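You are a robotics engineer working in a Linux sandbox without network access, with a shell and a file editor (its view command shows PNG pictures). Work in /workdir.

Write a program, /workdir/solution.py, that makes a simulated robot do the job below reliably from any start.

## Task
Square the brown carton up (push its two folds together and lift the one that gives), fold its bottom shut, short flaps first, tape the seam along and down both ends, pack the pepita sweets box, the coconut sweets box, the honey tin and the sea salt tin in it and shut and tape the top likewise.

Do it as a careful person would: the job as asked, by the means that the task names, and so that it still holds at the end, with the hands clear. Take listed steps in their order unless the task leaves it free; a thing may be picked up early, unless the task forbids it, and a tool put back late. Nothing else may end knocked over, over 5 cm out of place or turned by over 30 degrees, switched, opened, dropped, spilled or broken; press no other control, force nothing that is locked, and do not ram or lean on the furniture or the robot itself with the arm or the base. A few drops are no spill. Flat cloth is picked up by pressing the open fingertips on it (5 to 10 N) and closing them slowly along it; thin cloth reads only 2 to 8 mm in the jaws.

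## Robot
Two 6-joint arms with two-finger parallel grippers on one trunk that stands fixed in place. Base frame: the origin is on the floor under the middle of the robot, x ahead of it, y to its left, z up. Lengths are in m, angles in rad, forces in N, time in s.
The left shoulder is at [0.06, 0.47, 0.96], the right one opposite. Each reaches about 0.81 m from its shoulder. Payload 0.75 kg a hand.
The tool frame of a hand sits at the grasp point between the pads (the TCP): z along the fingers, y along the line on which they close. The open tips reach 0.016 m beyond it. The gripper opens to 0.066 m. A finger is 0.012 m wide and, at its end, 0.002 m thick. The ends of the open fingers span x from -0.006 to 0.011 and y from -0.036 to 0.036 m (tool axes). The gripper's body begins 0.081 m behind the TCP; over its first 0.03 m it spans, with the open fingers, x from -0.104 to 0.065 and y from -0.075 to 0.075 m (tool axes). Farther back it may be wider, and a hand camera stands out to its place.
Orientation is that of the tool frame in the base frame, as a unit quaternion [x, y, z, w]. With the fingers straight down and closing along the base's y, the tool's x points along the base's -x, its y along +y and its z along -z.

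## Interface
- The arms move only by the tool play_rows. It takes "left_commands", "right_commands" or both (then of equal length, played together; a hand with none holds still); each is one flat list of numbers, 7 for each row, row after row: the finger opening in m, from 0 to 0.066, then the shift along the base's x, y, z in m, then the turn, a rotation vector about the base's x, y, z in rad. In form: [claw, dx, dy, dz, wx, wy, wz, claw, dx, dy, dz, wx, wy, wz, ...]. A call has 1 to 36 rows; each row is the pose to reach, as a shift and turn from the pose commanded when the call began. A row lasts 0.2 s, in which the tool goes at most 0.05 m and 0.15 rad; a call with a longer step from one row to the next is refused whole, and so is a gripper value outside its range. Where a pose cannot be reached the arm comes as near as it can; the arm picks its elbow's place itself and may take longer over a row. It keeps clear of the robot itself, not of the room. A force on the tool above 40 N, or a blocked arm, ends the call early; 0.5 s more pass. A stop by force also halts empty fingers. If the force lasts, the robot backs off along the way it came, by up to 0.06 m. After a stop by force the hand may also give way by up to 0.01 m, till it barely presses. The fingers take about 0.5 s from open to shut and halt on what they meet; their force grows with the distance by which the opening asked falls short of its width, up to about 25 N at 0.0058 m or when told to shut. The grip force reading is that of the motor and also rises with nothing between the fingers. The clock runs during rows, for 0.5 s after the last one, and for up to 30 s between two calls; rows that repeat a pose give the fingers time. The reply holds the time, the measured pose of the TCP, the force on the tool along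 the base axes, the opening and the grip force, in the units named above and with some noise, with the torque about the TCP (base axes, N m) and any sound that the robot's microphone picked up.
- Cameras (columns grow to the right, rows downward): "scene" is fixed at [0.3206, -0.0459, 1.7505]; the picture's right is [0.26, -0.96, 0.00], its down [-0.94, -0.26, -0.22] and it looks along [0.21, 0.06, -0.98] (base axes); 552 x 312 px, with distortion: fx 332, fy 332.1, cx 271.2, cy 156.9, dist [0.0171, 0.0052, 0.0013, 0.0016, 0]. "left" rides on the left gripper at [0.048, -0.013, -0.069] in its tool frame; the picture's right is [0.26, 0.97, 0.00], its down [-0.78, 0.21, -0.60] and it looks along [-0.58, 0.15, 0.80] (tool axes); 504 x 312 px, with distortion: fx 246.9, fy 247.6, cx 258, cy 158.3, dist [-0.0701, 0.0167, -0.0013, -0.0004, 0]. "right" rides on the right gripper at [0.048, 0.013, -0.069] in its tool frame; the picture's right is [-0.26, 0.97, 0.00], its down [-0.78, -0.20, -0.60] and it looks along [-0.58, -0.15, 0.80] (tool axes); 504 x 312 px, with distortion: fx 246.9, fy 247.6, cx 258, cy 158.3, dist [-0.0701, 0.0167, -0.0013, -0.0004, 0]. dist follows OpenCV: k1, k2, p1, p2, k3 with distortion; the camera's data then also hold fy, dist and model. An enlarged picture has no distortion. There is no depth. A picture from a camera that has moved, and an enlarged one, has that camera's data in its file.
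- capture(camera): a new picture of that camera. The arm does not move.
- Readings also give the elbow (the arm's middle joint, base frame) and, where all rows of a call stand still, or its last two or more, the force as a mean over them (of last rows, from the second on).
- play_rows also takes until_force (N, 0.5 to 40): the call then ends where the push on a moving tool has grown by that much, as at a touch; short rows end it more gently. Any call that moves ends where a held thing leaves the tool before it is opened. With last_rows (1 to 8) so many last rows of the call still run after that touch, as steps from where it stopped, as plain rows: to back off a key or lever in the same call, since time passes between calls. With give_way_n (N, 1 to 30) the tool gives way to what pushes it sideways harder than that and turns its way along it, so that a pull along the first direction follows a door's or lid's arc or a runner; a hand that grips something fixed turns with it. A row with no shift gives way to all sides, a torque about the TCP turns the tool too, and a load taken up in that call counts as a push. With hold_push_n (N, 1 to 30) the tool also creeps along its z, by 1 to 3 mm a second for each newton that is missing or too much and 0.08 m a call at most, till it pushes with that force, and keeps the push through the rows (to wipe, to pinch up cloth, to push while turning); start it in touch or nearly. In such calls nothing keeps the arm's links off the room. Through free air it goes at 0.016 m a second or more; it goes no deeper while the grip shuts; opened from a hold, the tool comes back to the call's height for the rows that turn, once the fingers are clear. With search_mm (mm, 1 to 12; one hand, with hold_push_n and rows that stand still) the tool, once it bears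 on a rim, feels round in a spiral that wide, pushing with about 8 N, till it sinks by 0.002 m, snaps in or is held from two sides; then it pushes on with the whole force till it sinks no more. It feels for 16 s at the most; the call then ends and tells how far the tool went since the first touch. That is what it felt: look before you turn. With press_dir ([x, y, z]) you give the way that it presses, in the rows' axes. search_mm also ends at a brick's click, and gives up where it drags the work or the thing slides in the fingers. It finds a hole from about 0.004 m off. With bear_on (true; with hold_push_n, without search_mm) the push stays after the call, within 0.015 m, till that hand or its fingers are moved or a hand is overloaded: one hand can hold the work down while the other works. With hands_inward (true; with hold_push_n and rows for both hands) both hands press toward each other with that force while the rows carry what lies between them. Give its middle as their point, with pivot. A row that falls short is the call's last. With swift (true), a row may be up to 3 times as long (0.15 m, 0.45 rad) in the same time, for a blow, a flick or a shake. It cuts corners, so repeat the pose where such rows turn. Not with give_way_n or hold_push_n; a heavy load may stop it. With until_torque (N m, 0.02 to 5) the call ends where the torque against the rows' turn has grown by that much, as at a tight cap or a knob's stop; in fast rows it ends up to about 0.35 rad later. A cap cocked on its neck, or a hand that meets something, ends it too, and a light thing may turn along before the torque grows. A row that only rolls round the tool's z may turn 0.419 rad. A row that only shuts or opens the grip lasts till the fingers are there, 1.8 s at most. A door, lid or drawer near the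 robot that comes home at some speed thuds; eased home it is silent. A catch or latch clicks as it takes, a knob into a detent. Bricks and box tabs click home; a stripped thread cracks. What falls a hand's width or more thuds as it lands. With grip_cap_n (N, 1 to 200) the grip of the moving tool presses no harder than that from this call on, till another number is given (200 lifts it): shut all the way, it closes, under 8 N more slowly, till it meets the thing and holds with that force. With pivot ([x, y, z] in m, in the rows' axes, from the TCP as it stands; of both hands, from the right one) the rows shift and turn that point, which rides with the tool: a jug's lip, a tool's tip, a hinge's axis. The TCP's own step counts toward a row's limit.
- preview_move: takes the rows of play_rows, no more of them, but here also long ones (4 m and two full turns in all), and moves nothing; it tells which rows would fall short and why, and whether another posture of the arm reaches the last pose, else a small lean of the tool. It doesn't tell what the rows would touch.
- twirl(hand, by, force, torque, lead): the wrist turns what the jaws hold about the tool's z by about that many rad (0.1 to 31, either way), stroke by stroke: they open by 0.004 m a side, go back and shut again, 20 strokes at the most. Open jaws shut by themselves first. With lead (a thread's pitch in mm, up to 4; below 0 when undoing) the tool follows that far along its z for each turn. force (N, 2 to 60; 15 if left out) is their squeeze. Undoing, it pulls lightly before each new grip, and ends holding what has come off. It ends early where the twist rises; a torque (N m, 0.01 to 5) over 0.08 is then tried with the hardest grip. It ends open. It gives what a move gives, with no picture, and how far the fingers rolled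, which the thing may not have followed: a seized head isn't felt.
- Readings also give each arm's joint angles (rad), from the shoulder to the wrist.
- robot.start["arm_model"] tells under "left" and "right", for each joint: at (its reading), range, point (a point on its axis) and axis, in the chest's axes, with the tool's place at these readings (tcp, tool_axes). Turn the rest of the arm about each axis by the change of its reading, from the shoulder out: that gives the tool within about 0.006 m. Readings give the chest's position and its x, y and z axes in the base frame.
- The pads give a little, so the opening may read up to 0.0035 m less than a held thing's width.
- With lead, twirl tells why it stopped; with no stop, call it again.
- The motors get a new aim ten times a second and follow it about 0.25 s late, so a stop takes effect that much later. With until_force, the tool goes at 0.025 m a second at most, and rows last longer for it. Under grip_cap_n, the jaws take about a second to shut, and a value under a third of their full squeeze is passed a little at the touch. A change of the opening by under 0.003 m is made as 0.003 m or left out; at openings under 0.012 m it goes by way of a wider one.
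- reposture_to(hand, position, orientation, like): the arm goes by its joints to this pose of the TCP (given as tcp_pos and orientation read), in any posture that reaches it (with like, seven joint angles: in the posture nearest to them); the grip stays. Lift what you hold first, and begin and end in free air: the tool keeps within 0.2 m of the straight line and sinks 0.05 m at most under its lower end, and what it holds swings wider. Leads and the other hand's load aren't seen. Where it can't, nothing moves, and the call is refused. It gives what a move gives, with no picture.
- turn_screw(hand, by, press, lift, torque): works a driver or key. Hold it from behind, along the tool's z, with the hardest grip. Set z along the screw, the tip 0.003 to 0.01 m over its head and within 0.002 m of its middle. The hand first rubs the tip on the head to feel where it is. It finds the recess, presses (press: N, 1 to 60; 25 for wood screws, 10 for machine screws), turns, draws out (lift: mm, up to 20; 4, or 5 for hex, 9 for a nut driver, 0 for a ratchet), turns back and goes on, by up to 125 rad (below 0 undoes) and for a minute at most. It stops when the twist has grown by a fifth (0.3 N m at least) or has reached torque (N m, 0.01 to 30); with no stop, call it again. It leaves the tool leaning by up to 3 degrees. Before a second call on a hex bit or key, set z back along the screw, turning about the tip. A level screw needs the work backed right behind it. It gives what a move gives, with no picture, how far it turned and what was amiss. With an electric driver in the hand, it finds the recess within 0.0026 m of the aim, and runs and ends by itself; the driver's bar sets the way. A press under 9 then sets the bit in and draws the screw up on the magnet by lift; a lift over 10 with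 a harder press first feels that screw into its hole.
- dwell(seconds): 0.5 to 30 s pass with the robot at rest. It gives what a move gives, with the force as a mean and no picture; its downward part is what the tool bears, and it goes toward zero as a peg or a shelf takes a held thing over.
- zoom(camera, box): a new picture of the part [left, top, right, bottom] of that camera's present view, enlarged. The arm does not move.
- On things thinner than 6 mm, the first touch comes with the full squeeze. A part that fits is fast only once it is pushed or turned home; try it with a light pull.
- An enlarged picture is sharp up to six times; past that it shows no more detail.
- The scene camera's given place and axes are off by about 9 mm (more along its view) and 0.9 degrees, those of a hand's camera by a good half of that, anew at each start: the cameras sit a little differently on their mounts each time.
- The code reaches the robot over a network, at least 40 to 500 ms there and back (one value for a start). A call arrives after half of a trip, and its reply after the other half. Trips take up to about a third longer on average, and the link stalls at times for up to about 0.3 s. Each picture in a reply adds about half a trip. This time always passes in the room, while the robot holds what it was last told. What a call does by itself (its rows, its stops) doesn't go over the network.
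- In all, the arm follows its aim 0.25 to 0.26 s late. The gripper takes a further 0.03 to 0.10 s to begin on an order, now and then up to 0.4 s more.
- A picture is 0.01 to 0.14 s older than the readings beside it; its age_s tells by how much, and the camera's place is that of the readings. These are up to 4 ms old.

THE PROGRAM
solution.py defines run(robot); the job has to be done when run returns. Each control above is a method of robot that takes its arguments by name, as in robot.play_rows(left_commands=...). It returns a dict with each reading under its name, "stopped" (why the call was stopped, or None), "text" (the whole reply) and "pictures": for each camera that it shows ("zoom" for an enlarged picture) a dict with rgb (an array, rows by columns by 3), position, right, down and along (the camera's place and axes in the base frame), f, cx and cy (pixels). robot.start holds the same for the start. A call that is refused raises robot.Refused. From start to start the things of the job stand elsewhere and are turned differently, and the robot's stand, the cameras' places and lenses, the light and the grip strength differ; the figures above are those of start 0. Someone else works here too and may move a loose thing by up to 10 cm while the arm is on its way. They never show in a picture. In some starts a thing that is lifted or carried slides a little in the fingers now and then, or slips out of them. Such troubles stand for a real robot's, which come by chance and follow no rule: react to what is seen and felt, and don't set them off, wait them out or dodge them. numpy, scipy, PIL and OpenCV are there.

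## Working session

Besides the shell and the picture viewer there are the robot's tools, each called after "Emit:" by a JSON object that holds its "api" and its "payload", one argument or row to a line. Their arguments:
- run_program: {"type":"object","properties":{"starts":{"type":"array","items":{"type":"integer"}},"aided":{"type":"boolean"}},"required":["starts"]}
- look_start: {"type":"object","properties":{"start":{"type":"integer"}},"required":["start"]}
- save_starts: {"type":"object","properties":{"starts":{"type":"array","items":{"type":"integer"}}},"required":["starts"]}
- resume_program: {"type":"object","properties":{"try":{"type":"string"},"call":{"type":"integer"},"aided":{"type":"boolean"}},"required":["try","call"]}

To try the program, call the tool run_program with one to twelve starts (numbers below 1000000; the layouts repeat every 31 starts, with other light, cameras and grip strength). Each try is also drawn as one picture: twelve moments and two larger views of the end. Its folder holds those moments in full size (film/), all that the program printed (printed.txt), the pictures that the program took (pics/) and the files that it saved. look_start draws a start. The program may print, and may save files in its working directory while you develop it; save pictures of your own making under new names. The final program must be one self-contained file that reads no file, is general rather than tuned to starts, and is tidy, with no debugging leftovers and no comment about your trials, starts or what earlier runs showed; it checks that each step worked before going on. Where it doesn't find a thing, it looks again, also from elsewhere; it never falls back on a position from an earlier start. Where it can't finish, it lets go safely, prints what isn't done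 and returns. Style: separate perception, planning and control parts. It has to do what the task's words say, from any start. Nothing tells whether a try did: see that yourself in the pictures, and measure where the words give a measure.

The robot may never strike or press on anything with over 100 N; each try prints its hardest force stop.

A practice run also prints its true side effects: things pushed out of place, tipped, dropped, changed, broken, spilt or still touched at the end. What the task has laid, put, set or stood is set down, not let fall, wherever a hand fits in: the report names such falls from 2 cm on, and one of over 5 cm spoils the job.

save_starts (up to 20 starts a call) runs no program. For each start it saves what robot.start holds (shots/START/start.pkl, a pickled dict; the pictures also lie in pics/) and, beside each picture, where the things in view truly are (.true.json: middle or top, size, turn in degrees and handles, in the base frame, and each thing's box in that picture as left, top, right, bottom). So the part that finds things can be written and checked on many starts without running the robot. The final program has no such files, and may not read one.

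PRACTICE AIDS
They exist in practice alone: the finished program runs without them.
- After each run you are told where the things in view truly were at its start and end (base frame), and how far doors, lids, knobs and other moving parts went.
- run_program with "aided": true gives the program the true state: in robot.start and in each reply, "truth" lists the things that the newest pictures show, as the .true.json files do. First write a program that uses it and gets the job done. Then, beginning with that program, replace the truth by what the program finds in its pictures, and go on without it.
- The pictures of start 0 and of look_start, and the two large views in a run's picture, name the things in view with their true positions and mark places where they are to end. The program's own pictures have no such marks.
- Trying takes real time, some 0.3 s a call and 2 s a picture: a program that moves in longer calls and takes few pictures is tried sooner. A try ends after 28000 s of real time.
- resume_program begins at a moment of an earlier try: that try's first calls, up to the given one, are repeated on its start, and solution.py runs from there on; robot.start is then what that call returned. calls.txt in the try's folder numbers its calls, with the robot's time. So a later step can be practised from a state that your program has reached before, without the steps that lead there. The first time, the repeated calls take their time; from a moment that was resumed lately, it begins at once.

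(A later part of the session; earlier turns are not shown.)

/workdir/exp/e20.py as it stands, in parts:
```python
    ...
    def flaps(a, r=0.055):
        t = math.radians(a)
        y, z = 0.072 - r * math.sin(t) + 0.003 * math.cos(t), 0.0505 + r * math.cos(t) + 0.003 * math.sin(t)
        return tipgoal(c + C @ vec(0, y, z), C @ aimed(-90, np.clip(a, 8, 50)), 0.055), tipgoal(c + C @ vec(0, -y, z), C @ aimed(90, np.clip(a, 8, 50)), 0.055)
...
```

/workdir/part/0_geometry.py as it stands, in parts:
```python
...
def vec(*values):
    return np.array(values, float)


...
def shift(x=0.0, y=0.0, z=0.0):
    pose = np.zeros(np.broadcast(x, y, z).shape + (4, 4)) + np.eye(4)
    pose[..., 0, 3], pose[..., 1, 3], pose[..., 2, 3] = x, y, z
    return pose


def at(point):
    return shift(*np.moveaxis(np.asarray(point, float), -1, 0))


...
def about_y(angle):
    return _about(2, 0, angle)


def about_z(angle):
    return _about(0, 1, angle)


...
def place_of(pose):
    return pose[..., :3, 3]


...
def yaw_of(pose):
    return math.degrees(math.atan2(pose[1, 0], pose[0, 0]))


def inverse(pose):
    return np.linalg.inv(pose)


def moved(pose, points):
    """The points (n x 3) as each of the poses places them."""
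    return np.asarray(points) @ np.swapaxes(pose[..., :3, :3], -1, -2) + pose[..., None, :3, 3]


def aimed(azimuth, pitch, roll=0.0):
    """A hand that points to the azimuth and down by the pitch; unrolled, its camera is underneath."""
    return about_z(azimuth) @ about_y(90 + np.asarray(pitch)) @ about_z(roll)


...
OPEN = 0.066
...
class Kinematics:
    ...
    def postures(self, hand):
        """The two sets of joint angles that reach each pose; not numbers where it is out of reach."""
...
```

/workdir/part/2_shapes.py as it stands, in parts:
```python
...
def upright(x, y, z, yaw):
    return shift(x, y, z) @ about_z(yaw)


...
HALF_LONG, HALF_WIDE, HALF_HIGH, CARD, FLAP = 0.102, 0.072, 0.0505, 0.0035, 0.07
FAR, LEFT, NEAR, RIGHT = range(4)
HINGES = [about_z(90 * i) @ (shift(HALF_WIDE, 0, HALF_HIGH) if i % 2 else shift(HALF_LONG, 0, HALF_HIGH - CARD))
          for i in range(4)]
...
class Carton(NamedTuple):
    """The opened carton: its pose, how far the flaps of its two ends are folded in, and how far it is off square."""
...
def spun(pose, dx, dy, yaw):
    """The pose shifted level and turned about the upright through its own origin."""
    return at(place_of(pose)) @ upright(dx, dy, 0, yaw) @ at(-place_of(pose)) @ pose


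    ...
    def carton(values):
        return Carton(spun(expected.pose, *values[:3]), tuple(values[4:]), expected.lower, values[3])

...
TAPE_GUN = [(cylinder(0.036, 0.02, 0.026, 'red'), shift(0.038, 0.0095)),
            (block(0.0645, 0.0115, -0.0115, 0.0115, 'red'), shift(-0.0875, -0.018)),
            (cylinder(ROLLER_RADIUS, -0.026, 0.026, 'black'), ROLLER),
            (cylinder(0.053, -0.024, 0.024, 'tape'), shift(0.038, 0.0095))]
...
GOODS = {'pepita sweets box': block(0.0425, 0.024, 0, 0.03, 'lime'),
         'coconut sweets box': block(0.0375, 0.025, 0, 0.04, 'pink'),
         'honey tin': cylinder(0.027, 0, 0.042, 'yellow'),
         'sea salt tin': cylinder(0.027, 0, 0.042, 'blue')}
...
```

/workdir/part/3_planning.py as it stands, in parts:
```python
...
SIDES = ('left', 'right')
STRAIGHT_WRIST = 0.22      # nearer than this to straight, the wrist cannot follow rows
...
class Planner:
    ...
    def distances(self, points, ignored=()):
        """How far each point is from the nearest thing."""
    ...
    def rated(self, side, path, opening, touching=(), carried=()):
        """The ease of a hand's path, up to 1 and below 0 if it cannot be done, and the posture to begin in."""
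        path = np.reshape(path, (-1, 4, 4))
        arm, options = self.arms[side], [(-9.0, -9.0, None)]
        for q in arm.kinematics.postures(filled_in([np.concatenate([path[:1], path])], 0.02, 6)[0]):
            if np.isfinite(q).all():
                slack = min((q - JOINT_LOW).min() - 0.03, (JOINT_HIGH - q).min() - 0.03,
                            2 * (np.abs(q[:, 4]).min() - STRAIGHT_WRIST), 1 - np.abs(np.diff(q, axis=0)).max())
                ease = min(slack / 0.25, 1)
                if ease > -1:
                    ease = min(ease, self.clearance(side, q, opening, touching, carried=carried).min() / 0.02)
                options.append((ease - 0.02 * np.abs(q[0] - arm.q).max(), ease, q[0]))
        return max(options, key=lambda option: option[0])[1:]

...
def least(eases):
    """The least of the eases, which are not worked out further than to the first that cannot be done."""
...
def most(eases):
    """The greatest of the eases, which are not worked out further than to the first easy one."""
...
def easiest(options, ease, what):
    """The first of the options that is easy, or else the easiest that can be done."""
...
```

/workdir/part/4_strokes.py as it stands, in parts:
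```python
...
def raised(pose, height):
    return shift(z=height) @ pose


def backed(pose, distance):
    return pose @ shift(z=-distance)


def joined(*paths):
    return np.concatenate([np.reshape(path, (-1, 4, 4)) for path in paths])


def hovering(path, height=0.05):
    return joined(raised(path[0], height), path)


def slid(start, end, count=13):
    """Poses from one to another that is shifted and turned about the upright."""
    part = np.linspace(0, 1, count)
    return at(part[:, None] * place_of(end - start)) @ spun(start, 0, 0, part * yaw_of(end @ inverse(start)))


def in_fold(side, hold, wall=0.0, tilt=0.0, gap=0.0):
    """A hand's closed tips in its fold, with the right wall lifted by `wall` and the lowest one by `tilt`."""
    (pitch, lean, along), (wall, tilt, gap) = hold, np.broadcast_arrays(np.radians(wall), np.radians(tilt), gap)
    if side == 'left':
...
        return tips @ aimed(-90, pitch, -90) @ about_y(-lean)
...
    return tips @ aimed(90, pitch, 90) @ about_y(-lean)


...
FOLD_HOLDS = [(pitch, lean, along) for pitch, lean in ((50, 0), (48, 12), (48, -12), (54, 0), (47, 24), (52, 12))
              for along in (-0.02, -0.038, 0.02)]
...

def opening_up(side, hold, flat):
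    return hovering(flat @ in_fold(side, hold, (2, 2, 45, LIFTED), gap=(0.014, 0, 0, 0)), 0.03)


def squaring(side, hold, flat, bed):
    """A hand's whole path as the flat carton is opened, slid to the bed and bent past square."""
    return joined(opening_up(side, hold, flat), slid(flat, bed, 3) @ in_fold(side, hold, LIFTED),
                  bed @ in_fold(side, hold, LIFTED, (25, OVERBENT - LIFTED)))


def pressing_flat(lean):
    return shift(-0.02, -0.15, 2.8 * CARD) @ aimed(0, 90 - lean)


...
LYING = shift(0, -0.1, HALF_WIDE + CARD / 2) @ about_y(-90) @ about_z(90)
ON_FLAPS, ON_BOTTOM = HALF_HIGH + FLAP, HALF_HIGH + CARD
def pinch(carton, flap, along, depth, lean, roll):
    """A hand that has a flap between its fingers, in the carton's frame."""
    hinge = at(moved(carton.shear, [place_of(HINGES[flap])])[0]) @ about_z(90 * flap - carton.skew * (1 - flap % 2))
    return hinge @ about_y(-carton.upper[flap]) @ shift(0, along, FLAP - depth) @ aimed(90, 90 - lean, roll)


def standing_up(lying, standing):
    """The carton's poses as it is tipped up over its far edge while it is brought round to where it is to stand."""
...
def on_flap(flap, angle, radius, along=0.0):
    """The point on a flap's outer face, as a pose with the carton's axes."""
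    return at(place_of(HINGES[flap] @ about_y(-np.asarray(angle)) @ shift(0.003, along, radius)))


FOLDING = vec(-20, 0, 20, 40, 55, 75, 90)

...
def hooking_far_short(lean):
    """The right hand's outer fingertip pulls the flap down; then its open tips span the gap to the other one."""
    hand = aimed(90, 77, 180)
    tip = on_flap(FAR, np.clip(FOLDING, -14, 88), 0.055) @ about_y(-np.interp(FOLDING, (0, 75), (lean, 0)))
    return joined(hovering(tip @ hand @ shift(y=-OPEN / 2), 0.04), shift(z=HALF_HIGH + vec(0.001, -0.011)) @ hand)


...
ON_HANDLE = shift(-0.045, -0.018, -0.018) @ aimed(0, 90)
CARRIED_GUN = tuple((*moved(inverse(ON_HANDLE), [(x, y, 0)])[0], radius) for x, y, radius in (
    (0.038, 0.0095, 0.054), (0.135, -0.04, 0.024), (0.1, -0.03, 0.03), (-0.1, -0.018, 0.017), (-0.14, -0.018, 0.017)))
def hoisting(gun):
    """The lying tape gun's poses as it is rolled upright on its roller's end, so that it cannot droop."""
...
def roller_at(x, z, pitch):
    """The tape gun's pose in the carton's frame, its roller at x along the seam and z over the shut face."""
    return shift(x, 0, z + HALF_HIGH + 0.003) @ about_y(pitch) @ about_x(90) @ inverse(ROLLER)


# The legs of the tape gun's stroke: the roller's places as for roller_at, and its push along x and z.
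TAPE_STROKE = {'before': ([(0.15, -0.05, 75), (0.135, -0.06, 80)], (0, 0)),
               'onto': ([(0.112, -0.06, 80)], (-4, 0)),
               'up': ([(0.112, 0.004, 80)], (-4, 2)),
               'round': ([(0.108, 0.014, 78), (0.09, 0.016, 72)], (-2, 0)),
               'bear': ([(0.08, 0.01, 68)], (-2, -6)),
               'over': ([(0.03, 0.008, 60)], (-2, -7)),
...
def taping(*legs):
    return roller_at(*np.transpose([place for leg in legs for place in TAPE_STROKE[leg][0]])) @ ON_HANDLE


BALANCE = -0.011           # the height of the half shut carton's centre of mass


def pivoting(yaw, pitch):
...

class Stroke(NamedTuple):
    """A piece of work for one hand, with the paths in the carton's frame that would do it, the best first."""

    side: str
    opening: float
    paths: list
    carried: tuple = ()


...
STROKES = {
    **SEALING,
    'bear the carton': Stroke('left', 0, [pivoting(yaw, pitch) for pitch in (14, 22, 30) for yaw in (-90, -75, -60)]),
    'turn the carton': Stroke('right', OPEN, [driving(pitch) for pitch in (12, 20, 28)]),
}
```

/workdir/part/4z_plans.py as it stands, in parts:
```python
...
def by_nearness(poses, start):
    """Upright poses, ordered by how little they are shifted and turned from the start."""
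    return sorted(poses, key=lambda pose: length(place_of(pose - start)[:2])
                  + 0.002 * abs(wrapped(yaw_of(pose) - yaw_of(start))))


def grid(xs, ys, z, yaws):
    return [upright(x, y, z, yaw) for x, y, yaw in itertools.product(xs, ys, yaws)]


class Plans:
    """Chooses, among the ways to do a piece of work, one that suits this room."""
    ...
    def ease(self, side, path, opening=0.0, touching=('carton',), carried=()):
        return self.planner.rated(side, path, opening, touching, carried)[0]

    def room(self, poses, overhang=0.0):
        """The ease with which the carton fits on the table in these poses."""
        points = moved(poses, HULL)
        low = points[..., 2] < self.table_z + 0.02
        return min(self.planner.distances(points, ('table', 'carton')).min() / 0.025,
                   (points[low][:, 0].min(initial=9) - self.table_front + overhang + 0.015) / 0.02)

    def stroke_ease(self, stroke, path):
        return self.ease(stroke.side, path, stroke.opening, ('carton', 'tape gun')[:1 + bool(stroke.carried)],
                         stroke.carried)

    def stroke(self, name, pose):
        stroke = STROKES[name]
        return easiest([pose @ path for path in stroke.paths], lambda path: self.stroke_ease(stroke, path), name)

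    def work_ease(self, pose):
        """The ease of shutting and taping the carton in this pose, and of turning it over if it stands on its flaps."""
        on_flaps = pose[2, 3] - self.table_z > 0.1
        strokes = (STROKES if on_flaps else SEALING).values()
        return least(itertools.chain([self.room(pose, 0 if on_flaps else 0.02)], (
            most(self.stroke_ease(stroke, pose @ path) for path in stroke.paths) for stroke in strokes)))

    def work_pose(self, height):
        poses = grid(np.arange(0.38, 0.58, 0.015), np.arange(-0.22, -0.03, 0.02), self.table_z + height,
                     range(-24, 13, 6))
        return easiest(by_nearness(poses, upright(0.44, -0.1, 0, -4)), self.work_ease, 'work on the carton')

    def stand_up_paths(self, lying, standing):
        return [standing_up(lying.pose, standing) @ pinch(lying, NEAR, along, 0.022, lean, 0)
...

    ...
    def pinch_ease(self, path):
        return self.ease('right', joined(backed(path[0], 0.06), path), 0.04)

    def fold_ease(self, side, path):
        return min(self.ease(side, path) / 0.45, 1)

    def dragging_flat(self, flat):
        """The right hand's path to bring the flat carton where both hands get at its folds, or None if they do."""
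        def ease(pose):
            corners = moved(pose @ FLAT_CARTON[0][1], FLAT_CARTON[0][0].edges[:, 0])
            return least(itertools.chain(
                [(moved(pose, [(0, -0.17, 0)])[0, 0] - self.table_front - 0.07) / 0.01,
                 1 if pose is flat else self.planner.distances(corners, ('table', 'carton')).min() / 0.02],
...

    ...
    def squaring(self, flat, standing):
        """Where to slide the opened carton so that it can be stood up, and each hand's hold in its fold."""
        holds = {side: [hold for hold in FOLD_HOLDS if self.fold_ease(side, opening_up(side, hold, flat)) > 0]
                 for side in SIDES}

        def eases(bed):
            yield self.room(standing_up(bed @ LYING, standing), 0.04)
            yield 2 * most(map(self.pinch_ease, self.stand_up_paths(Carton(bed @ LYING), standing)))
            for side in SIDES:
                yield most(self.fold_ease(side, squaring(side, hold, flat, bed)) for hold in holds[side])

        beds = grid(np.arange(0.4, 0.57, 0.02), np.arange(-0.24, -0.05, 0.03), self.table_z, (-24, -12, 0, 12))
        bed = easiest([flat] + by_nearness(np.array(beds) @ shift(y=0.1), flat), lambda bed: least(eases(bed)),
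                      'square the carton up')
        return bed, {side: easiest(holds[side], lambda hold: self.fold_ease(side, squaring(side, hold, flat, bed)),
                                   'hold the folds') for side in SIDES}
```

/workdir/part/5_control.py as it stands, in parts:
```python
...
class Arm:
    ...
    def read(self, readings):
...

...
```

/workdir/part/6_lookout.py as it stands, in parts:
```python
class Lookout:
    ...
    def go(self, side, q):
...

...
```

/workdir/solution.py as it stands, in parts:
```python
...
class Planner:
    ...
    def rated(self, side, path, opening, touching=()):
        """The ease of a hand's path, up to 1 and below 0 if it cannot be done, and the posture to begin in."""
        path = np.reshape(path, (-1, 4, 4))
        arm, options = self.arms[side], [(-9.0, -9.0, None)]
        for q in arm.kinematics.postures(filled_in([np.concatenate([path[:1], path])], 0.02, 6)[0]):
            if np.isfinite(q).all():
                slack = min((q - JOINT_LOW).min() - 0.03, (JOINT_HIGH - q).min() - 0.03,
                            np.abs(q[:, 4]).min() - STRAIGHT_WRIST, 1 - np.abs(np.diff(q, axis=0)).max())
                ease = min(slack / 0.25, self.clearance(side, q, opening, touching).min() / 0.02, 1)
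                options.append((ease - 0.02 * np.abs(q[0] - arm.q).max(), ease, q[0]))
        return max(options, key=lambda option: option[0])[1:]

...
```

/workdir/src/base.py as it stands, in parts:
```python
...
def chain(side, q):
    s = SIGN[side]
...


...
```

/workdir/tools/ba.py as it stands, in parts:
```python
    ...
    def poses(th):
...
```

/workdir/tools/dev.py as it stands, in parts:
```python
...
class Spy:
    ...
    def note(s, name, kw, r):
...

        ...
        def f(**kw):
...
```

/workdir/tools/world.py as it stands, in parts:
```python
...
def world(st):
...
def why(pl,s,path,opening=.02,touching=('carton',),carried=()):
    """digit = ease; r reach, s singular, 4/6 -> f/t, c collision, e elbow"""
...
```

```bash
cd /workdir; python3 - <<'E'
s=open('part/4_strokes.py').read()
s=s.replace("aimed(-90, pitch - 0.35 * np.degrees(tilt), -90)","aimed(-90, pitch, -90)")
s=s.replace("OVERBEND = 47              # the creases spring back by about so much","LIFTED = 78                # so far the right wall is lifted, which leaves room for the left hand\nOVERBENT = 137             # so far the creases are bent for them to spring back to square")
s=s.replace("(2, 2, 45, 90), gap","(2, 2, 45, LIFTED), gap").replace("in_fold(side, hold, 90),","in_fold(side, hold, LIFTED),").replace("hold, 90, (25, OVERBEND)))","hold, LIFTED, (25, OVERBENT - LIFTED)))")
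open('part/4_strokes.py','w').write(s)
s=open('part/3_planning.py').read()
s=s.replace("np.abs(q[:, 4]).min() - STRAIGHT_WRIST, 1","2 * (np.abs(q[:, 4]).min() - STRAIGHT_WRIST), 1")
open('part/3_planning.py','w').write(s)
s=open('part/4z_plans.py').read()
s=s.replace("""pinch(lying, NEAR, 0.01, 0.022, lean, 0)
                for lean in (-18, -28, -38)]""","""pinch(lying, NEAR, along, 0.022, lean, 0)
                for lean, along in ((-20, 0.005), (-30, 0), (-40, -0.005), (-48, -0.015))]""")
s=s.replace("path), 0.04, ('carton', 'tape gun'))","path), 0.04)").replace("self.ease(side, path, 0, ('carton', 'tape gun'))","self.ease(side, path)").replace("(-12, 0, 12, 24))","(-24, -12, 0, 12))")
open('part/4z_plans.py','w').write(s)
E
cat > /tmp/a.py <<'E'
exec(open('/workdir/tools/world.py').read())
from multiprocessing import Pool
def one(st):
    lo=world(st); P=Plans(lo.planner,.73,lo.table_front); t=time.time(); f0=f=lo.poses['carton']; lo.note('tape gun',TAPE_GUN,shift(y=-.11)@lo.poses['tape gun'])
    F=lambda p:'(%.2f %.2f %3d)'%(p[0,3],p[1,3],round(yaw_of(p)))
    w=P.work_pose(ON_FLAPS)
    try:
        d=P.dragging_flat(f)
        if d is not None: f=d[-1]@inverse(d[0])@f
        b,h=P.squaring(f,w)
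    except Setback as e: return st,e
    return st,place_of(f-f0)[:2].round(2),F(b),list(h.values()),*[why(P.planner,s,squaring(s,h[s],f,b),0) for s in SIDES],'%.1f'%P.room(standing_up(b@LYING,w),.04),''.join(why(P.planner,'right',p) for p in P.stand_up_paths(Carton(b@LYING),w)),'%.0fs'%(time.time()-t)
for r in Pool().map(one,range(20)): print(*r)
E
time OMP_NUM_THREADS=1 python3 /tmp/a.py
```

```text
0 [0. 0.] (0.46 -0.02  12) [(50, 0, -0.02), (50, 0, -0.02)] 4 9 1.3 t297 0s
1 [0. 0.] (0.46 -0.02  12) [(50, 0, -0.02), (50, 0, -0.02)] 4 9 1.5 t297 0s
2 [-0.02  0.  ] (0.42 -0.05  12) [(50, 0, -0.02), (47, 24, -0.038)] 5 7 1.3 tt57 0s
3 [0. 0.] (0.47 0.03   7) [(50, 0, -0.02), (50, 0, -0.02)] 6 9 2.1 4999 0s
4 no room or reach to square the carton up
5 [0. 0.] (0.44 -0.02   0) [(48, 12, -0.038), (50, 0, -0.02)] 3 9 0.9 c799 1s
6 [0. 0.] (0.44 -0.06   0) [(48, 12, -0.02), (50, 0, -0.02)] 5 9 2.7 t299 0s
7 [0. 0.] (0.40 -0.08  12) [(47, 24, -0.038), (50, 0, -0.02)] 3 9 0.9 tf15 1s
8 [0. 0.] (0.38 -0.08  12) [(50, 0, -0.038), (50, 0, -0.02)] 3 9 0.7 tt06 3s
9 no room or reach to square the carton up
10 [0. 0.] (0.46 -0.01   6) [(50, 0, -0.02), (50, 0, -0.02)] 6 9 2.9 0699 0s
11 [0. 0.] (0.38 -0.08  12) [(50, 0, -0.038), (50, 0, -0.02)] 3 9 0.3 tt06 3s
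12 [0. 0.] (0.44 0.01  12) [(50, 0, 0.02), (50, 0, -0.02)] 6 6 2.3 0599 0s
13 [0. 0.] (0.38 -0.05  12) [(50, 0, -0.02), (50, 0, -0.02)] 4 9 2.1 ft39 0s
14 [0. 0.] (0.48 0.01  12) [(50, 0, -0.02), (50, 0, -0.02)] 6 5 1.0 1699 1s
15 [0. 0.] (0.38 -0.08  12) [(50, 0, -0.038), (50, 0, -0.02)] 3 9 0.0 tt06 3s
16 [0. 0.] (0.48 -0.05 -12) [(48, 12, -0.038), (50, 0, -0.02)] 5 9 2.0 c999 0s
17 [-0.02 -0.04] (0.48 -0.05 -12) [(48, 12, -0.038), (50, 0, -0.02)] 4 9 1.6 c999 1s
18 [0. 0.] (0.38 -0.08  12) [(47, 24, -0.038), (50, 0, -0.02)] 1 9 1.0 tt06 7s
19 no room or reach to square the carton up
real	0m21.934s
user	0m30.746s
sys	0m0.225s
```

```bash
cd /workdir; python3 - <<'E'
s=open('part/4_strokes.py').read()
s=s.replace("""        tips = shift(along, 0.2 * (np.cos(tilt) - 1) + gap, CARD + 0.2 * np.sin(tilt))
        return tips @ aimed(""","""        return shift(along, gap, CARD + 0.205 * np.sin(tilt)) @ aimed(""")
s=s.replace("tips = shift(along, -0.2 - 0.14 * np.cos(wall) - gap, CARD + 0.14 * np.sin(wall))","tips = shift(along, -0.2 * np.cos(tilt) - 0.14 * np.cos(wall) - gap, CARD + 0.005 * np.sin(tilt) + 0.14 * np.sin(wall))")
open('part/4_strokes.py','w').write(s)
E
time OMP_NUM_THREADS=1 python3 /tmp/a.py
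```

```text
0 [0. 0.] (0.46 -0.05  12) [(50, 0, -0.02), (50, 0, -0.02)] 6 9 1.3 t063 0s
1 [0. 0.] (0.46 -0.05  12) [(50, 0, -0.02), (50, 0, -0.02)] 6 9 1.5 t063 0s
2 [-0.02  0.  ] (0.44 -0.05  12) [(50, 0, -0.02), (47, 24, -0.038)] 6 7 2.0 ft55 0s
3 [0. 0.] (0.47 0.03   7) [(50, 0, -0.02), (50, 0, -0.02)] 6 9 2.1 4999 0s
4 no room or reach to square the carton up
5 [0. 0.] (0.47 -0.11  -6) [(48, 12, -0.038), (50, 0, -0.02)] 3 9 1.8 t189 0s
6 [0. 0.] (0.44 -0.06   0) [(50, 0, -0.038), (50, 0, -0.02)] 6 9 2.7 t299 0s
7 [0. 0.] (0.42 -0.08   0) [(50, 0, -0.038), (50, 0, -0.02)] 3 9 0.9 tt79 0s
8 [0. 0.] (0.44 -0.11   0) [(48, 12, -0.02), (50, 0, -0.02)] 5 9 1.0 ft49 0s
9 [-0.02  0.02] (0.51 -0.07   4) [(52, 12, -0.038), (50, 0, -0.02)] 4 9 1.6 t399 1s
10 [0. 0.] (0.46 -0.01   6) [(50, 0, -0.02), (50, 0, -0.02)] 6 9 2.9 0699 0s
11 [0. 0.] (0.42 -0.11   0) [(50, 0, -0.038), (50, 0, -0.02)] 5 9 0.9 ft38 0s
12 [0. 0.] (0.44 0.01  12) [(50, 0, 0.02), (50, 0, -0.02)] 6 6 2.3 0599 0s
13 [0. 0.] (0.38 -0.05  12) [(50, 0, -0.02), (50, 0, -0.02)] 4 9 2.1 ft39 0s
14 [0. 0.] (0.48 -0.05  12) [(50, 0, -0.02), (50, 0, -0.02)] 6 5 1.3 t051 1s
15 [0. 0.] (0.42 -0.14   0) [(52, 12, -0.02), (50, 0, -0.02)] 2 9 0.4 tt05 4s
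16 [0. 0.] (0.49 -0.06  -6) [(48, 12, -0.02), (50, 0, -0.02)] 4 9 2.7 2899 0s
17 [-0.02 -0.04] (0.51 -0.07  -7) [(48, 12, -0.038), (50, 0, -0.02)] 4 9 1.5 2899 1s
18 [0. 0.] (0.38 -0.08  12) [(47, 24, -0.038), (50, 0, -0.02)] 1 9 1.0 tt06 8s
19 no room or reach to square the carton up
real	0m16.371s
user	0m23.546s
sys	0m0.099s
```

```bash
cd /workdir; cp /tmp/a.py /tmp/sq.py; cat > /tmp/a.py <<'E'
exec(open('/workdir/tools/world.py').read())
for st in (4,19):
    lo=world(st); P=Plans(lo.planner,.73,lo.table_front); f=lo.poses['carton']; pl=P.planner; lo.note('tape gun',TAPE_GUN,shift(y=-.11)@lo.poses['tape gun'])
    print(st,[place_of(inverse(f)@lo.poses[n])[:2].round(2) for n in GOODS], moved(f,[(0,-.17,0)])[0,0]-lo.table_front)
    for dx,dy in ((0,0),(0,-.04),(.06,-.04),(0,-.08)):
        g=shift(dx,dy)@f
        print(dx,dy,''.join(why(pl,'left',opening_up('left',h,g),0) for h in FOLD_HOLDS),pl.arms['left'].kinematics.postures(g@in_fold('left',FOLD_HOLDS[0]))[0].round(2))
    g=upright(.42,-.11,.73,0); print(pl.arms['left'].kinematics.postures(g@in_fold('left',FOLD_HOLDS[0]))[0].round(2))
E
python3 /tmp/a.py
```

```text
4 [array([0.24, 0.1 ]), array([0.15, 0.22]), array([0.25, 0.2 ]), array([0.13, 0.12])] 0.14422246153911386
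0 0 ssscc52014c5ccccc7 [ 1.25  0.97  1.26 -0.19  0.22  1.81]
0 -0.04 3c4cc33232c2cSccc2 [ 1.28  1.1   0.98 -0.16  0.37  1.79]
0.06 -0.04 00SSSSSSSSSSSSSSSS [1.18 1.19 0.78 0.02 0.47 1.55]
0 -0.08 SSSS.SSSS......... [ 1.3   1.32  0.52 -0.12  0.61  1.75]
[0.91 1.1  0.96 0.74 0.62 0.4 ]
19 [array([0.11, 0.19]), array([0.19, 0.07]), array([0.09, 0.1 ]), array([0.21, 0.17])] 0.14563118960624627
0 0 ssssss11c0sccc413s [1.14 0.9  1.41 0.5  0.16 0.98]
0 -0.04 0s223s34c662cc4666 [1.17 1.   1.18 0.21 0.27 1.3 ]
0.06 -0.04 c3c23ccccc3c22c33c [1.07 1.1  0.97 0.32 0.4  1.13]
0 -0.08 11111101S00SSSS000 [1.2  1.15 0.87 0.1  0.43 1.44]
[0.91 1.1  0.96 0.74 0.62 0.4 ]
```

```bash
cd /workdir; python3 - <<'E'
s=open('part/4_strokes.py').read()
a=s.index('def squaring('); b=s.index('def pressing_flat')
s=s[:a]+'''def squaring(side, holds, flat, bed):
    """A hand's whole path as the flat carton is opened in one hold, slid to the bed and bent past square in another."""
    return joined(opening_up(side, holds[0], flat), bed @ in_fold(side, holds[1], LIFTED, (0, 25, OVERBENT - LIFTED)))


'''+s[b:]
open('part/4_strokes.py','w').write(s)
s=open('part/4z_plans.py').read()
s=s.replace("""        holds = {side: [hold for hold in FOLD_HOLDS if self.fold_ease(side, opening_up(side, hold, flat)) > 0]
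                 for side in SIDES}
""","""        holds = {side: [(hold, later) for hold in FOLD_HOLDS if self.fold_ease(side, opening_up(side, hold, flat)) > 0.2
                        for later in (hold, (54, hold[1] + 14, hold[2]))] for side in SIDES}
""")
open('part/4z_plans.py','w').write(s)
E
sed -i 's/list(h.values())/h["left"]/; s/range(20)/(4,19,18,15,9,7,11,13)/' /tmp/sq.py; time OMP_NUM_THREADS=1 python3 /tmp/sq.py
```

```text
4 no room or reach to square the carton up
19 [0. 0.] (0.40 -0.11  12) ((52, 12, -0.038), (54, 26, -0.038)) 3 9 0.0 ftt0 4s
18 [0. 0.] (0.40 -0.08  12) ((47, 24, -0.02), (54, 38, -0.02)) 4 9 1.0 tf14 6s
15 [0. 0.] (0.46 -0.11 -12) ((50, 0, -0.038), (54, 14, -0.038)) 2 9 0.6 t399 5s
9 [-0.02  0.02] (0.51 -0.07   4) ((52, 12, -0.038), (52, 12, -0.038)) 4 9 1.6 t399 1s
7 [0. 0.] (0.42 -0.08   0) ((50, 0, -0.038), (50, 0, -0.038)) 3 9 0.9 tt79 1s
11 [0. 0.] (0.42 -0.11   0) ((50, 0, -0.02), (54, 14, -0.02)) 6 9 0.9 ft38 0s
13 [0. 0.] (0.38 -0.05  12) ((50, 0, -0.02), (50, 0, -0.02)) 4 9 2.1 ft39 0s
real	0m12.004s
user	0m21.159s
sys	0m0.215s
```

```bash
cd /workdir; cat > /tmp/a.py <<'E'
exec(open('/workdir/tools/world.py').read())
from multiprocessing import Pool
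def one(st):
    lo=world(st); P=Plans(lo.planner,.73,lo.table_front); f=lo.poses['carton']; pl=P.planner; lo.note('tape gun',TAPE_GUN,shift(y=-.11)@lo.poses['tape gun'])
    w=P.work_pose(ON_FLAPS); L=Carton(f@LYING); out=[]
    for e in (w,spun(w,-.02,-.06,45),spun(w,-.03,-.09,90)):
        S=standing_up(L.pose,e)
        out.append('%4.1f '%P.room(S,.04)+' '.join(''.join(why(pl,'right',joined(backed(p[0],.045),p),.04) for p in [S@pinch(L,fl,k*al,.022,k*le,r) for le,al in ((-20,.005),(-30,0),(-40,-.005),(-48,-.015))]) for fl,k,r in ((NEAR,1,0),(FAR,-1,180))))
    return '%2d'%st,' |'.join(out)
for r in Pool().map(one,range(20)): print(*r)
E
OMP_NUM_THREADS=1 python3 /tmp/a.py
```

```text
 0  1.2 tt3s .... | 1.1 tt1s .... | 1.2 ttbb ....
 1  1.8 ft3s .... | 1.3 ft2s .... | 1.8 ftbb ....
 2  2.2 ft1s .... | 0.9 ftss .... | 3.0 ftsb ....
 3  2.1 4999 .... | 0.9 4999 .... | 3.0 491b ....
 4 -0.1 tfte .... |-0.1 tfte .... |-0.1 ttte t...
 5  1.8 t189 .... | 0.9 t189 .... | 2.7 t151 ....
 6  2.7 t299 .... | 4.2 t299 .... | 4.2 t262 ....
 7  0.6 cccc .... | 0.6 cccc .... | 0.6 cccc ....
 8  1.0 ft47 .... | 2.5 ft47 .... | 4.2 ft42 ....
 9  2.2 t295 .... | 1.1 t285 .... | 2.2 tb.. ....
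10  2.9 0699 .... | 1.6 0699 .... | 3.2 0640 ....
11  0.8 tfcc .... | 1.5 tfcc .... | 2.9 tfcc c...
12  2.4 t00s .... | 1.1 t0ss .... | 2.7 t0sb ....
13  2.1 ttcc .... | 2.1 ttcc .... | 2.1 ttcc ....
14  1.5 ttss .... | 1.6 ttss .... | 1.6 ts.. ....
15  0.3 tfcc .... | 2.0 tfcc .... | 2.9 tfcc c...
16  2.7 2899 .... | 1.3 2899 .... | 3.0 2850 ....
17  1.2 7999 .... | 1.1 7999 .... | 2.7 794b ....
18  1.0 ttfe .... | 1.6 ttfe cc.. | 1.5 ttte cc..
19  0.0 ttee .... | 1.2 ttee .... | 1.0 ttee c...
```

```bash
cd /workdir; sed -i 's/for along in (-0.02, -0.038, 0.02)\]/for along in (-0.02, -0.038)]/' part/4_strokes.py; sed -i 's/(4,19,18,15,9,7,11,13)/(4,19,18,15,12,2,0,14)/' /tmp/sq.py; time OMP_NUM_THREADS=1 python3 /tmp/sq.py
```

```text
4 no room or reach to square the carton up
19 [ 0.   -0.02] (0.40 -0.11  12) ((52, 12, -0.038), (54, 26, -0.038)) 6 9 0.0 ftt0 4s
18 [0. 0.] (0.40 -0.08  12) ((47, 24, -0.02), (54, 38, -0.02)) 4 9 1.0 tf14 6s
15 [0. 0.] (0.46 -0.11 -12) ((50, 0, -0.038), (54, 14, -0.038)) 2 9 0.6 t399 4s
12 [0. 0.] (0.44 0.01  12) ((48, -12, -0.02), (48, -12, -0.02)) 5 6 2.3 0599 0s
2 [-0.02  0.  ] (0.44 -0.05  12) ((50, 0, -0.02), (50, 0, -0.02)) 6 7 2.0 ft55 0s
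0 [0. 0.] (0.46 -0.05  12) ((50, 0, -0.02), (50, 0, -0.02)) 6 9 1.3 t063 0s
14 [0. 0.] (0.48 -0.05  12) ((50, 0, -0.02), (50, 0, -0.02)) 6 5 1.3 t051 1s
real	0m10.696s
user	0m18.393s
sys	0m0.198s
```

```bash
cd /workdir; cat > /tmp/a.py <<'E'
exec(open('/workdir/tools/world.py').read())
for st in (4,):
    lo=world(st); P=Plans(lo.planner,.73,lo.table_front); f0=f=lo.poses['carton']; pl=P.planner; lo.note('tape gun',TAPE_GUN,shift(y=-.11)@lo.poses['tape gun'])
    F=lambda p:'(%.2f %.2f %3d)'%(p[0,3],p[1,3],round(yaw_of(p)))
    w=P.work_pose(ON_FLAPS); d=P.dragging_flat(f)
    if d is not None: f=d[-1]@inverse(d[0])@f
    H=[h for h in FOLD_HOLDS if P.fold_ease('left',opening_up('left',h,f))>.2]
    print(st,F(f0),F(f),F(w),H)
    for x,y,a in itertools.product((.42,.45),(-.14,-.11),(-12,0,12)):
        b=upright(x,y,.73,a)
        print(F(b),[''.join(why(pl,'left',squaring('left',(h,(54,l,h[2])),f,b),0) for l in (0,12,24,36)) for h in H],[('%.1f'%P.room(standing_up(b@LYING,e),.04),''.join(why(pl,'right',joined(backed(p[0],.045),p),.04) for p in P.stand_up_paths(Carton(b@LYING),e))) for e in (w,spun(w,-.03,-.06,0))])
E
python3 /tmp/a.py
```

```text
4 (0.29 -0.14  22) (0.29 -0.14  22) (0.46 -0.14   0) [(48, -12, -0.02), (54, 0, -0.02)]
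(0.42 -0.14 -12) ['.ccs', '.ccs'] [('1.0', 'fccc'), ('2.4', 'fccc')]
(0.42 -0.14   0) ['.ccs', '.cc0'] [('1.0', 'tf02'), ('2.3', 'tf02')]
(0.42 -0.14  12) ['Sc1S', 'S11S'] [('1.0', 'ftts'), ('1.4', 'ftts')]
(0.42 -0.11 -12) ['cccs', 'cccs'] [('1.0', 'tccc'), ('1.7', 'tccc')]
(0.42 -0.11   0) ['cccs', 'cccc'] [('0.9', 'ft06'), ('2.3', 'ft06')]
(0.42 -0.11  12) ['cccs', 'cccc'] [('0.7', 'tfts'), ('1.4', 'tfts')]
(0.45 -0.14 -12) ['..cs', '..cs'] [('1.0', 'fcc4'), ('1.9', 'fcc4')]
(0.45 -0.14   0) ['.Scc', '.Sc0'] [('1.0', 'tf15'), ('1.8', 'tf15')]
(0.45 -0.14  12) ['.SSS', '.SSS'] [('0.3', 'ftss'), ('0.3', 'ftss')]
(0.45 -0.11 -12) ['.ccs', '.ccs'] [('1.0', 'tcc4'), ('1.4', 'tcc4')]
(0.45 -0.11   0) ['Sccs', 'Sccc'] [('1.0', 'tt58'), ('1.8', 'ft58')]
(0.45 -0.11  12) ['cccs', 'cccc'] [('0.3', 'ftss'), ('0.3', 'ftss')]
```

```bash
cd /workdir; python3 - <<'E'
s=open('part/4_strokes.py').read()
a=s.index('def squaring('); b=s.index('def pressing_flat')
s=s[:a]+'''def overbending(side, holds, flat, bed):
    """A hand's path as the opened carton is brought to the bed, bent past square there and let go."""
    return joined(flat @ in_fold(side, holds[0], LIFTED, 25),
                  bed @ in_fold(side, holds[1], (LIFTED, LIFTED, LIFTED, 82, 87, 87),
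                                (35, OVERBENT - LIFTED, 35, 18, 6, 6), (0, 0, 0, 0, 0, 0.012)))


def squaring(side, holds, flat, bed):
    return joined(opening_up(side, holds[0], flat), overbending(side, holds, flat, bed))


'''+s[b:]
open('part/4_strokes.py','w').write(s)
s=open('part/4z_plans.py').read()
s=s.replace("for later in (hold, (54, hold[1] + 14, hold[2]))]","for later in (hold, (52, 18, hold[2]), (54, 30, hold[2]))]").replace("backed(path[0], 0.06)","backed(path[0], 0.045)")
open('part/4z_plans.py','w').write(s)
E
sed -i 's/(4,19,18,15,12,2,0,14)/(4,19,18,15,7,9)/' /tmp/sq.py; time OMP_NUM_THREADS=1 python3 /tmp/sq.py
```

```text
4 [0. 0.] (0.44 -0.08   0) ((54, 0, -0.02), (54, 0, -0.02)) 4 9 0.7 f089 4s
19 [ 0.   -0.02] (0.46 -0.14 -12) ((48, 12, -0.038), (52, 18, -0.038)) 1 9 0.7 f079 6s
18 [0. 0.] (0.40 -0.08  12) ((50, 0, -0.02), (54, 30, -0.02)) 4 9 1.0 tf14 6s
15 [0. 0.] (0.48 -0.14 -12) ((50, 0, -0.038), (54, 30, -0.038)) 3 9 0.9 t189 5s
7 [0. 0.] (0.42 -0.08   0) ((50, 0, -0.038), (50, 0, -0.038)) 6 9 0.9 tt79 0s
9 [-0.02  0.02] (0.51 -0.07   4) ((52, 12, -0.038), (52, 12, -0.038)) 4 9 1.6 t399 1s
real	0m11.614s
user	0m21.487s
sys	0m0.123s
```

```bash
cd /workdir; python3 - <<'E'
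s=open('part/4_strokes.py').read()
s=s.replace("FOLDING = vec(-20, 0, 20, 40, 55, 75, 90)","""def against_flap(pose, flap, angle):
    return -(pose @ HINGES[flap] @ about_y(-angle))[:3, 0]


FOLDING = vec(-20, 0, 20, 40, 58, 75, 90)""")
s=s.replace("""    hand = aimed(90, 77, 180)
    tip = on_flap(FAR, np.clip(FOLDING, -14, 88), 0.055) @ about_y(-np.interp(FOLDING, (0, 75), (lean, 0)))
    return joined(hovering(tip @ hand @ shift(y=-OPEN / 2), 0.04), shift(z=HALF_HIGH + vec(0.001, -0.011)) @ hand)
""","""    hand, aside = aimed(90, 83, 180), -0.013
    tip = (on_flap(FAR, np.clip(FOLDING, -14, 88), 0.055, np.interp(FOLDING, (20, 75), (0, aside)))
           @ about_y(-np.interp(FOLDING, (0, 75), (lean, 0))))
    return joined(hovering(tip @ hand @ shift(y=-OPEN / 2), 0.04), shift(0, aside, HALF_HIGH + vec(0.001, -0.011)) @ hand)
""")
s=s.replace('''

BALANCE =''','''

def carrying_gun(spot, carton_pose):
    """The hand's way from over the spot where the tape gun is hoisted to the stroke's start, and back from its end."""
    over = raised(hoisting(spot)[-1], 0.02)
    beside = carton_pose @ shift(y=-0.15)
    return (joined(over, beside @ roller_at(0.135, -0.05, 75)) @ ON_HANDLE,
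            joined(beside @ roller_at(-0.04, 0.05, 62), over) @ ON_HANDLE)


BALANCE =''')
s=s.replace("'before': ([(0.15, -0.05, 75), (0.135, -0.06, 80)], (0, 0))","'before': ([(0.138, -0.06, 80)], (0, 0))")
s=s.replace('''

class Stroke(''','''

def turning_over(side, path, start, end, sense):
    """A hand's way on from the end of its path at the wall: up, half a turn, down and off again."""
    hand = shift(z=-BALANCE) @ path[-1]
    first, last = start @ shift(z=BALANCE), end @ shift(z=-BALANCE - 0.002)
    frames = joined([raised(first, 0.06)] * 7, raised(last, 0.035), last, last, raised(last, 0.05))
    hands = np.array([hand] * len(frames))
    if side == 'right':
        hands[:7] = at(place_of(hand)) @ aimed(90, 0, 180 + sense * np.linspace(0, 180, 7))
        hands[7:] = hand @ about_z(180)
    hands[-2:, 1, 3] = path[0][1, 3]
    return frames @ hands


class Stroke(''')
open('part/4_strokes.py','w').write(s)
s=open('part/4z_plans.py').read()
s=s.replace("""    def stroke(self, name, pose):
        stroke = STROKES[name]
        return easiest([pose @ path for path in stroke.paths], lambda path: self.stroke_ease(stroke, path), name)
""","""    def stroke(self, name, pose):
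        return easiest(STROKES[name].paths, lambda path: self.stroke_ease(STROKES[name], pose @ path), name)
""")
s=s.rstrip()+'''

    def shifting(self, carton, end):
        """The right hand's path as it slides the standing carton by one of its flaps."""
        return easiest([slid(carton.pose, end) @ pinch(carton, flap, 0, 0.04 - 0.0006 * abs(lean), lean, roll)
                        for lean in (0, 18, -18, 30, -30) for flap in (RIGHT, NEAR) for roll in (0, 180)],
                       self.pinch_ease, 'shift the carton')

    def gun_room(self, poses):
        points = moved(poses, np.vstack([moved(pose, solid.corners) for solid, pose in TAPE_GUN]))
        return min(self.planner.distances(points, ('table', 'tape gun')).min() / 0.03,
                   (poses[..., 0, 3].min() - self.table_front - 0.03) / 0.02)

    def gun_aside(self, gun):
        """A place for the tape gun that leaves more room for the work."""
        return easiest([spun(gun, dx, dy, 0) for dy in (-0.11, -0.08, -0.05) for dx in (0, -0.04, 0.04)], lambda spot: min(
            self.gun_room(spot), self.ease('right', slid(gun, spot) @ ON_HANDLE, 0.05, ['tape gun'])), 'move the tape gun')

    def hoisting_spot(self, gun, carton_pose):
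        """Where to slide the tape gun so that it can be hoisted and carried through the whole stroke."""
        def eases(spot):
            there, back = carrying_gun(spot, carton_pose)
            yield self.gun_room(slid(gun, spot, 4)[1:])
            yield self.ease('right', joined(slid(gun, spot), hoisting(spot)) @ ON_HANDLE, 0.03, ['tape gun'])
            yield 2 * self.ease('right', there, 0.03, ['tape gun'], CARRIED_GUN)
            yield 2 * self.ease('right', back, 0.03, ['tape gun'], CARRIED_GUN)
            yield 4 * self.ease('right', joined(hoisting(spot) @ ON_HANDLE, there, carton_pose @ taping(*TAPE_STROKE), back),
                                0.03, ['tape gun', 'carton'])

        spots = grid(np.arange(0.34, 0.59, 0.04), np.arange(-0.68, -0.35, 0.04), gun[2, 3], (-30, -15, 0, 15))
        return easiest([gun] + by_nearness(spots, gun), lambda spot: least(eases(spot)), 'take up the tape gun')

    def turning(self, start):
        """Where the carton is set down once it is turned over, and each hand's path in two parts."""
        def paths(name, end):
            side = STROKES[name].side
            return [(start @ path, turning_over(side, path, start, end, sense))
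                    for path in STROKES[name].paths for sense in (1, -1)[:1 + (side == 'right')]]

        def ease(name, parts):
            return self.stroke_ease(STROKES[name], joined(*parts))

        names, steps = ('bear the carton', 'turn the carton'), np.arange(-0.06, 0.061, 0.02)
        below = raised(start, ON_BOTTOM - ON_FLAPS)
        end = easiest(by_nearness(np.array(grid(steps, steps, 0, [0])) @ below, below), lambda end: least(itertools.chain(
            [self.room(end, 0.01)], (1.5 * most(ease(name, parts) for parts in paths(name, end)) for name in names))),
            'turn the carton over')
        return end, {STROKES[name].side: easiest(paths(name, end), lambda parts: ease(name, parts), name) for name in names}


'''
open('part/4z_plans.py','w').write(s)
E
cat > /tmp/a.py <<'E'
exec(open('/workdir/tools/world.py').read())
from multiprocessing import Pool
def one(st):
    lo=world(st); P=Plans(lo.planner,.73,lo.table_front); t=time.time(); out=[st]
    F=lambda p:'(%.2f %.2f %3d)'%(p[0,3],p[1,3],round(yaw_of(p)))
    try:
        g=P.gun_aside(lo.poses['tape gun']); lo.note('tape gun',TAPE_GUN,g); out.append(F(g))
        for h in (ON_FLAPS,ON_BOTTOM):
            w=P.work_pose(h); c=Carton(w,(90,)*4); lo.note('carton',c.shape,w); out+=['| %.1f'%P.work_ease(w),F(w),F(P.hoisting_spot(g,w))]
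            if h==ON_FLAPS: e,p=P.turning(w); out+=[place_of(e-w)[:2].round(2)]+[why(P.planner,s,joined(*p[s])) for s in SIDES]
    except Setback as e: out.append(e)
    return out+['%.0fs'%(time.time()-t)]
for r in Pool().map(one,(0,2,3,4,7,9,12,14,17,18,19)): print(*r)
E
time OMP_NUM_THREADS=1 python3 /tmp/a.py
```

```text
0 (0.62 -0.65   3) | 0.9 (0.49 -0.10  -6) (0.50 -0.56 -30) [0. 0.] 9 9 | 0.8 (0.49 -0.12  -6) (0.50 -0.56 -30) 1s
2 (0.57 -0.58   1) | 1.0 (0.44 -0.10   0) (0.54 -0.52 -30) [0. 0.] 8 9 | 0.8 (0.49 -0.12  -6) (0.54 -0.52 -30) 1s
3 (0.57 -0.57   6) | 1.0 (0.44 -0.10   0) (0.54 -0.52 -30) [0. 0.] 8 9 | 0.8 (0.49 -0.12  -6) (0.54 -0.52 -30) 1s
4 (0.34 -0.74   1) | 0.9 (0.46 -0.14   0) (0.38 -0.60 -30) [0. 0.] 4 9 | 0.4 (0.46 -0.12   6) (0.38 -0.60 -30) 5s
7 (0.46 -0.65   7) | 0.8 (0.44 -0.10  -6) (0.46 -0.60 -30) [0. 0.] 5 9 | 0.8 (0.49 -0.10  -6) (0.46 -0.60 -30) 3s
9 (0.58 -0.69  11) | 0.4 (0.53 -0.12 -12) (0.50 -0.56 -30) [0. 0.] 4 9 | 0.7 (0.52 -0.10 -12) (0.50 -0.56 -30) 4s
12 (0.53 -0.61   2) | 0.9 (0.44 -0.10  -6) (0.50 -0.56 -30) [0. 0.] 9 9 | 0.8 (0.49 -0.12  -6) (0.50 -0.56 -30) 1s
14 (0.58 -0.66   4) | 1.0 (0.52 -0.10 -12) (0.50 -0.56 -30) [0. 0.] 8 9 | 0.8 (0.49 -0.12  -6) (0.50 -0.56 -30) 1s
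17 (0.50 -0.63   9) | 0.9 (0.46 -0.10  -6) (0.46 -0.60 -30) [0. 0.] 9 9 | 0.8 (0.49 -0.12  -6) (0.46 -0.60 -30) 1s
18 (0.36 -0.75  -7) | 0.7 (0.46 -0.16  -6) (0.38 -0.60 -30) [0.02 0.  ] 6 9 | 0.4 (0.46 -0.12   6) (0.38 -0.60 -30) 7s
19 (0.40 -0.68   0) | 0.9 (0.46 -0.14   0) (0.38 -0.60 -30) [ 0.02 -0.06] 3 9 | 0.5 (0.47 -0.14   0) (0.38 -0.60 -30) 5s
real	0m17.355s
user	0m30.393s
sys	0m0.165s
```

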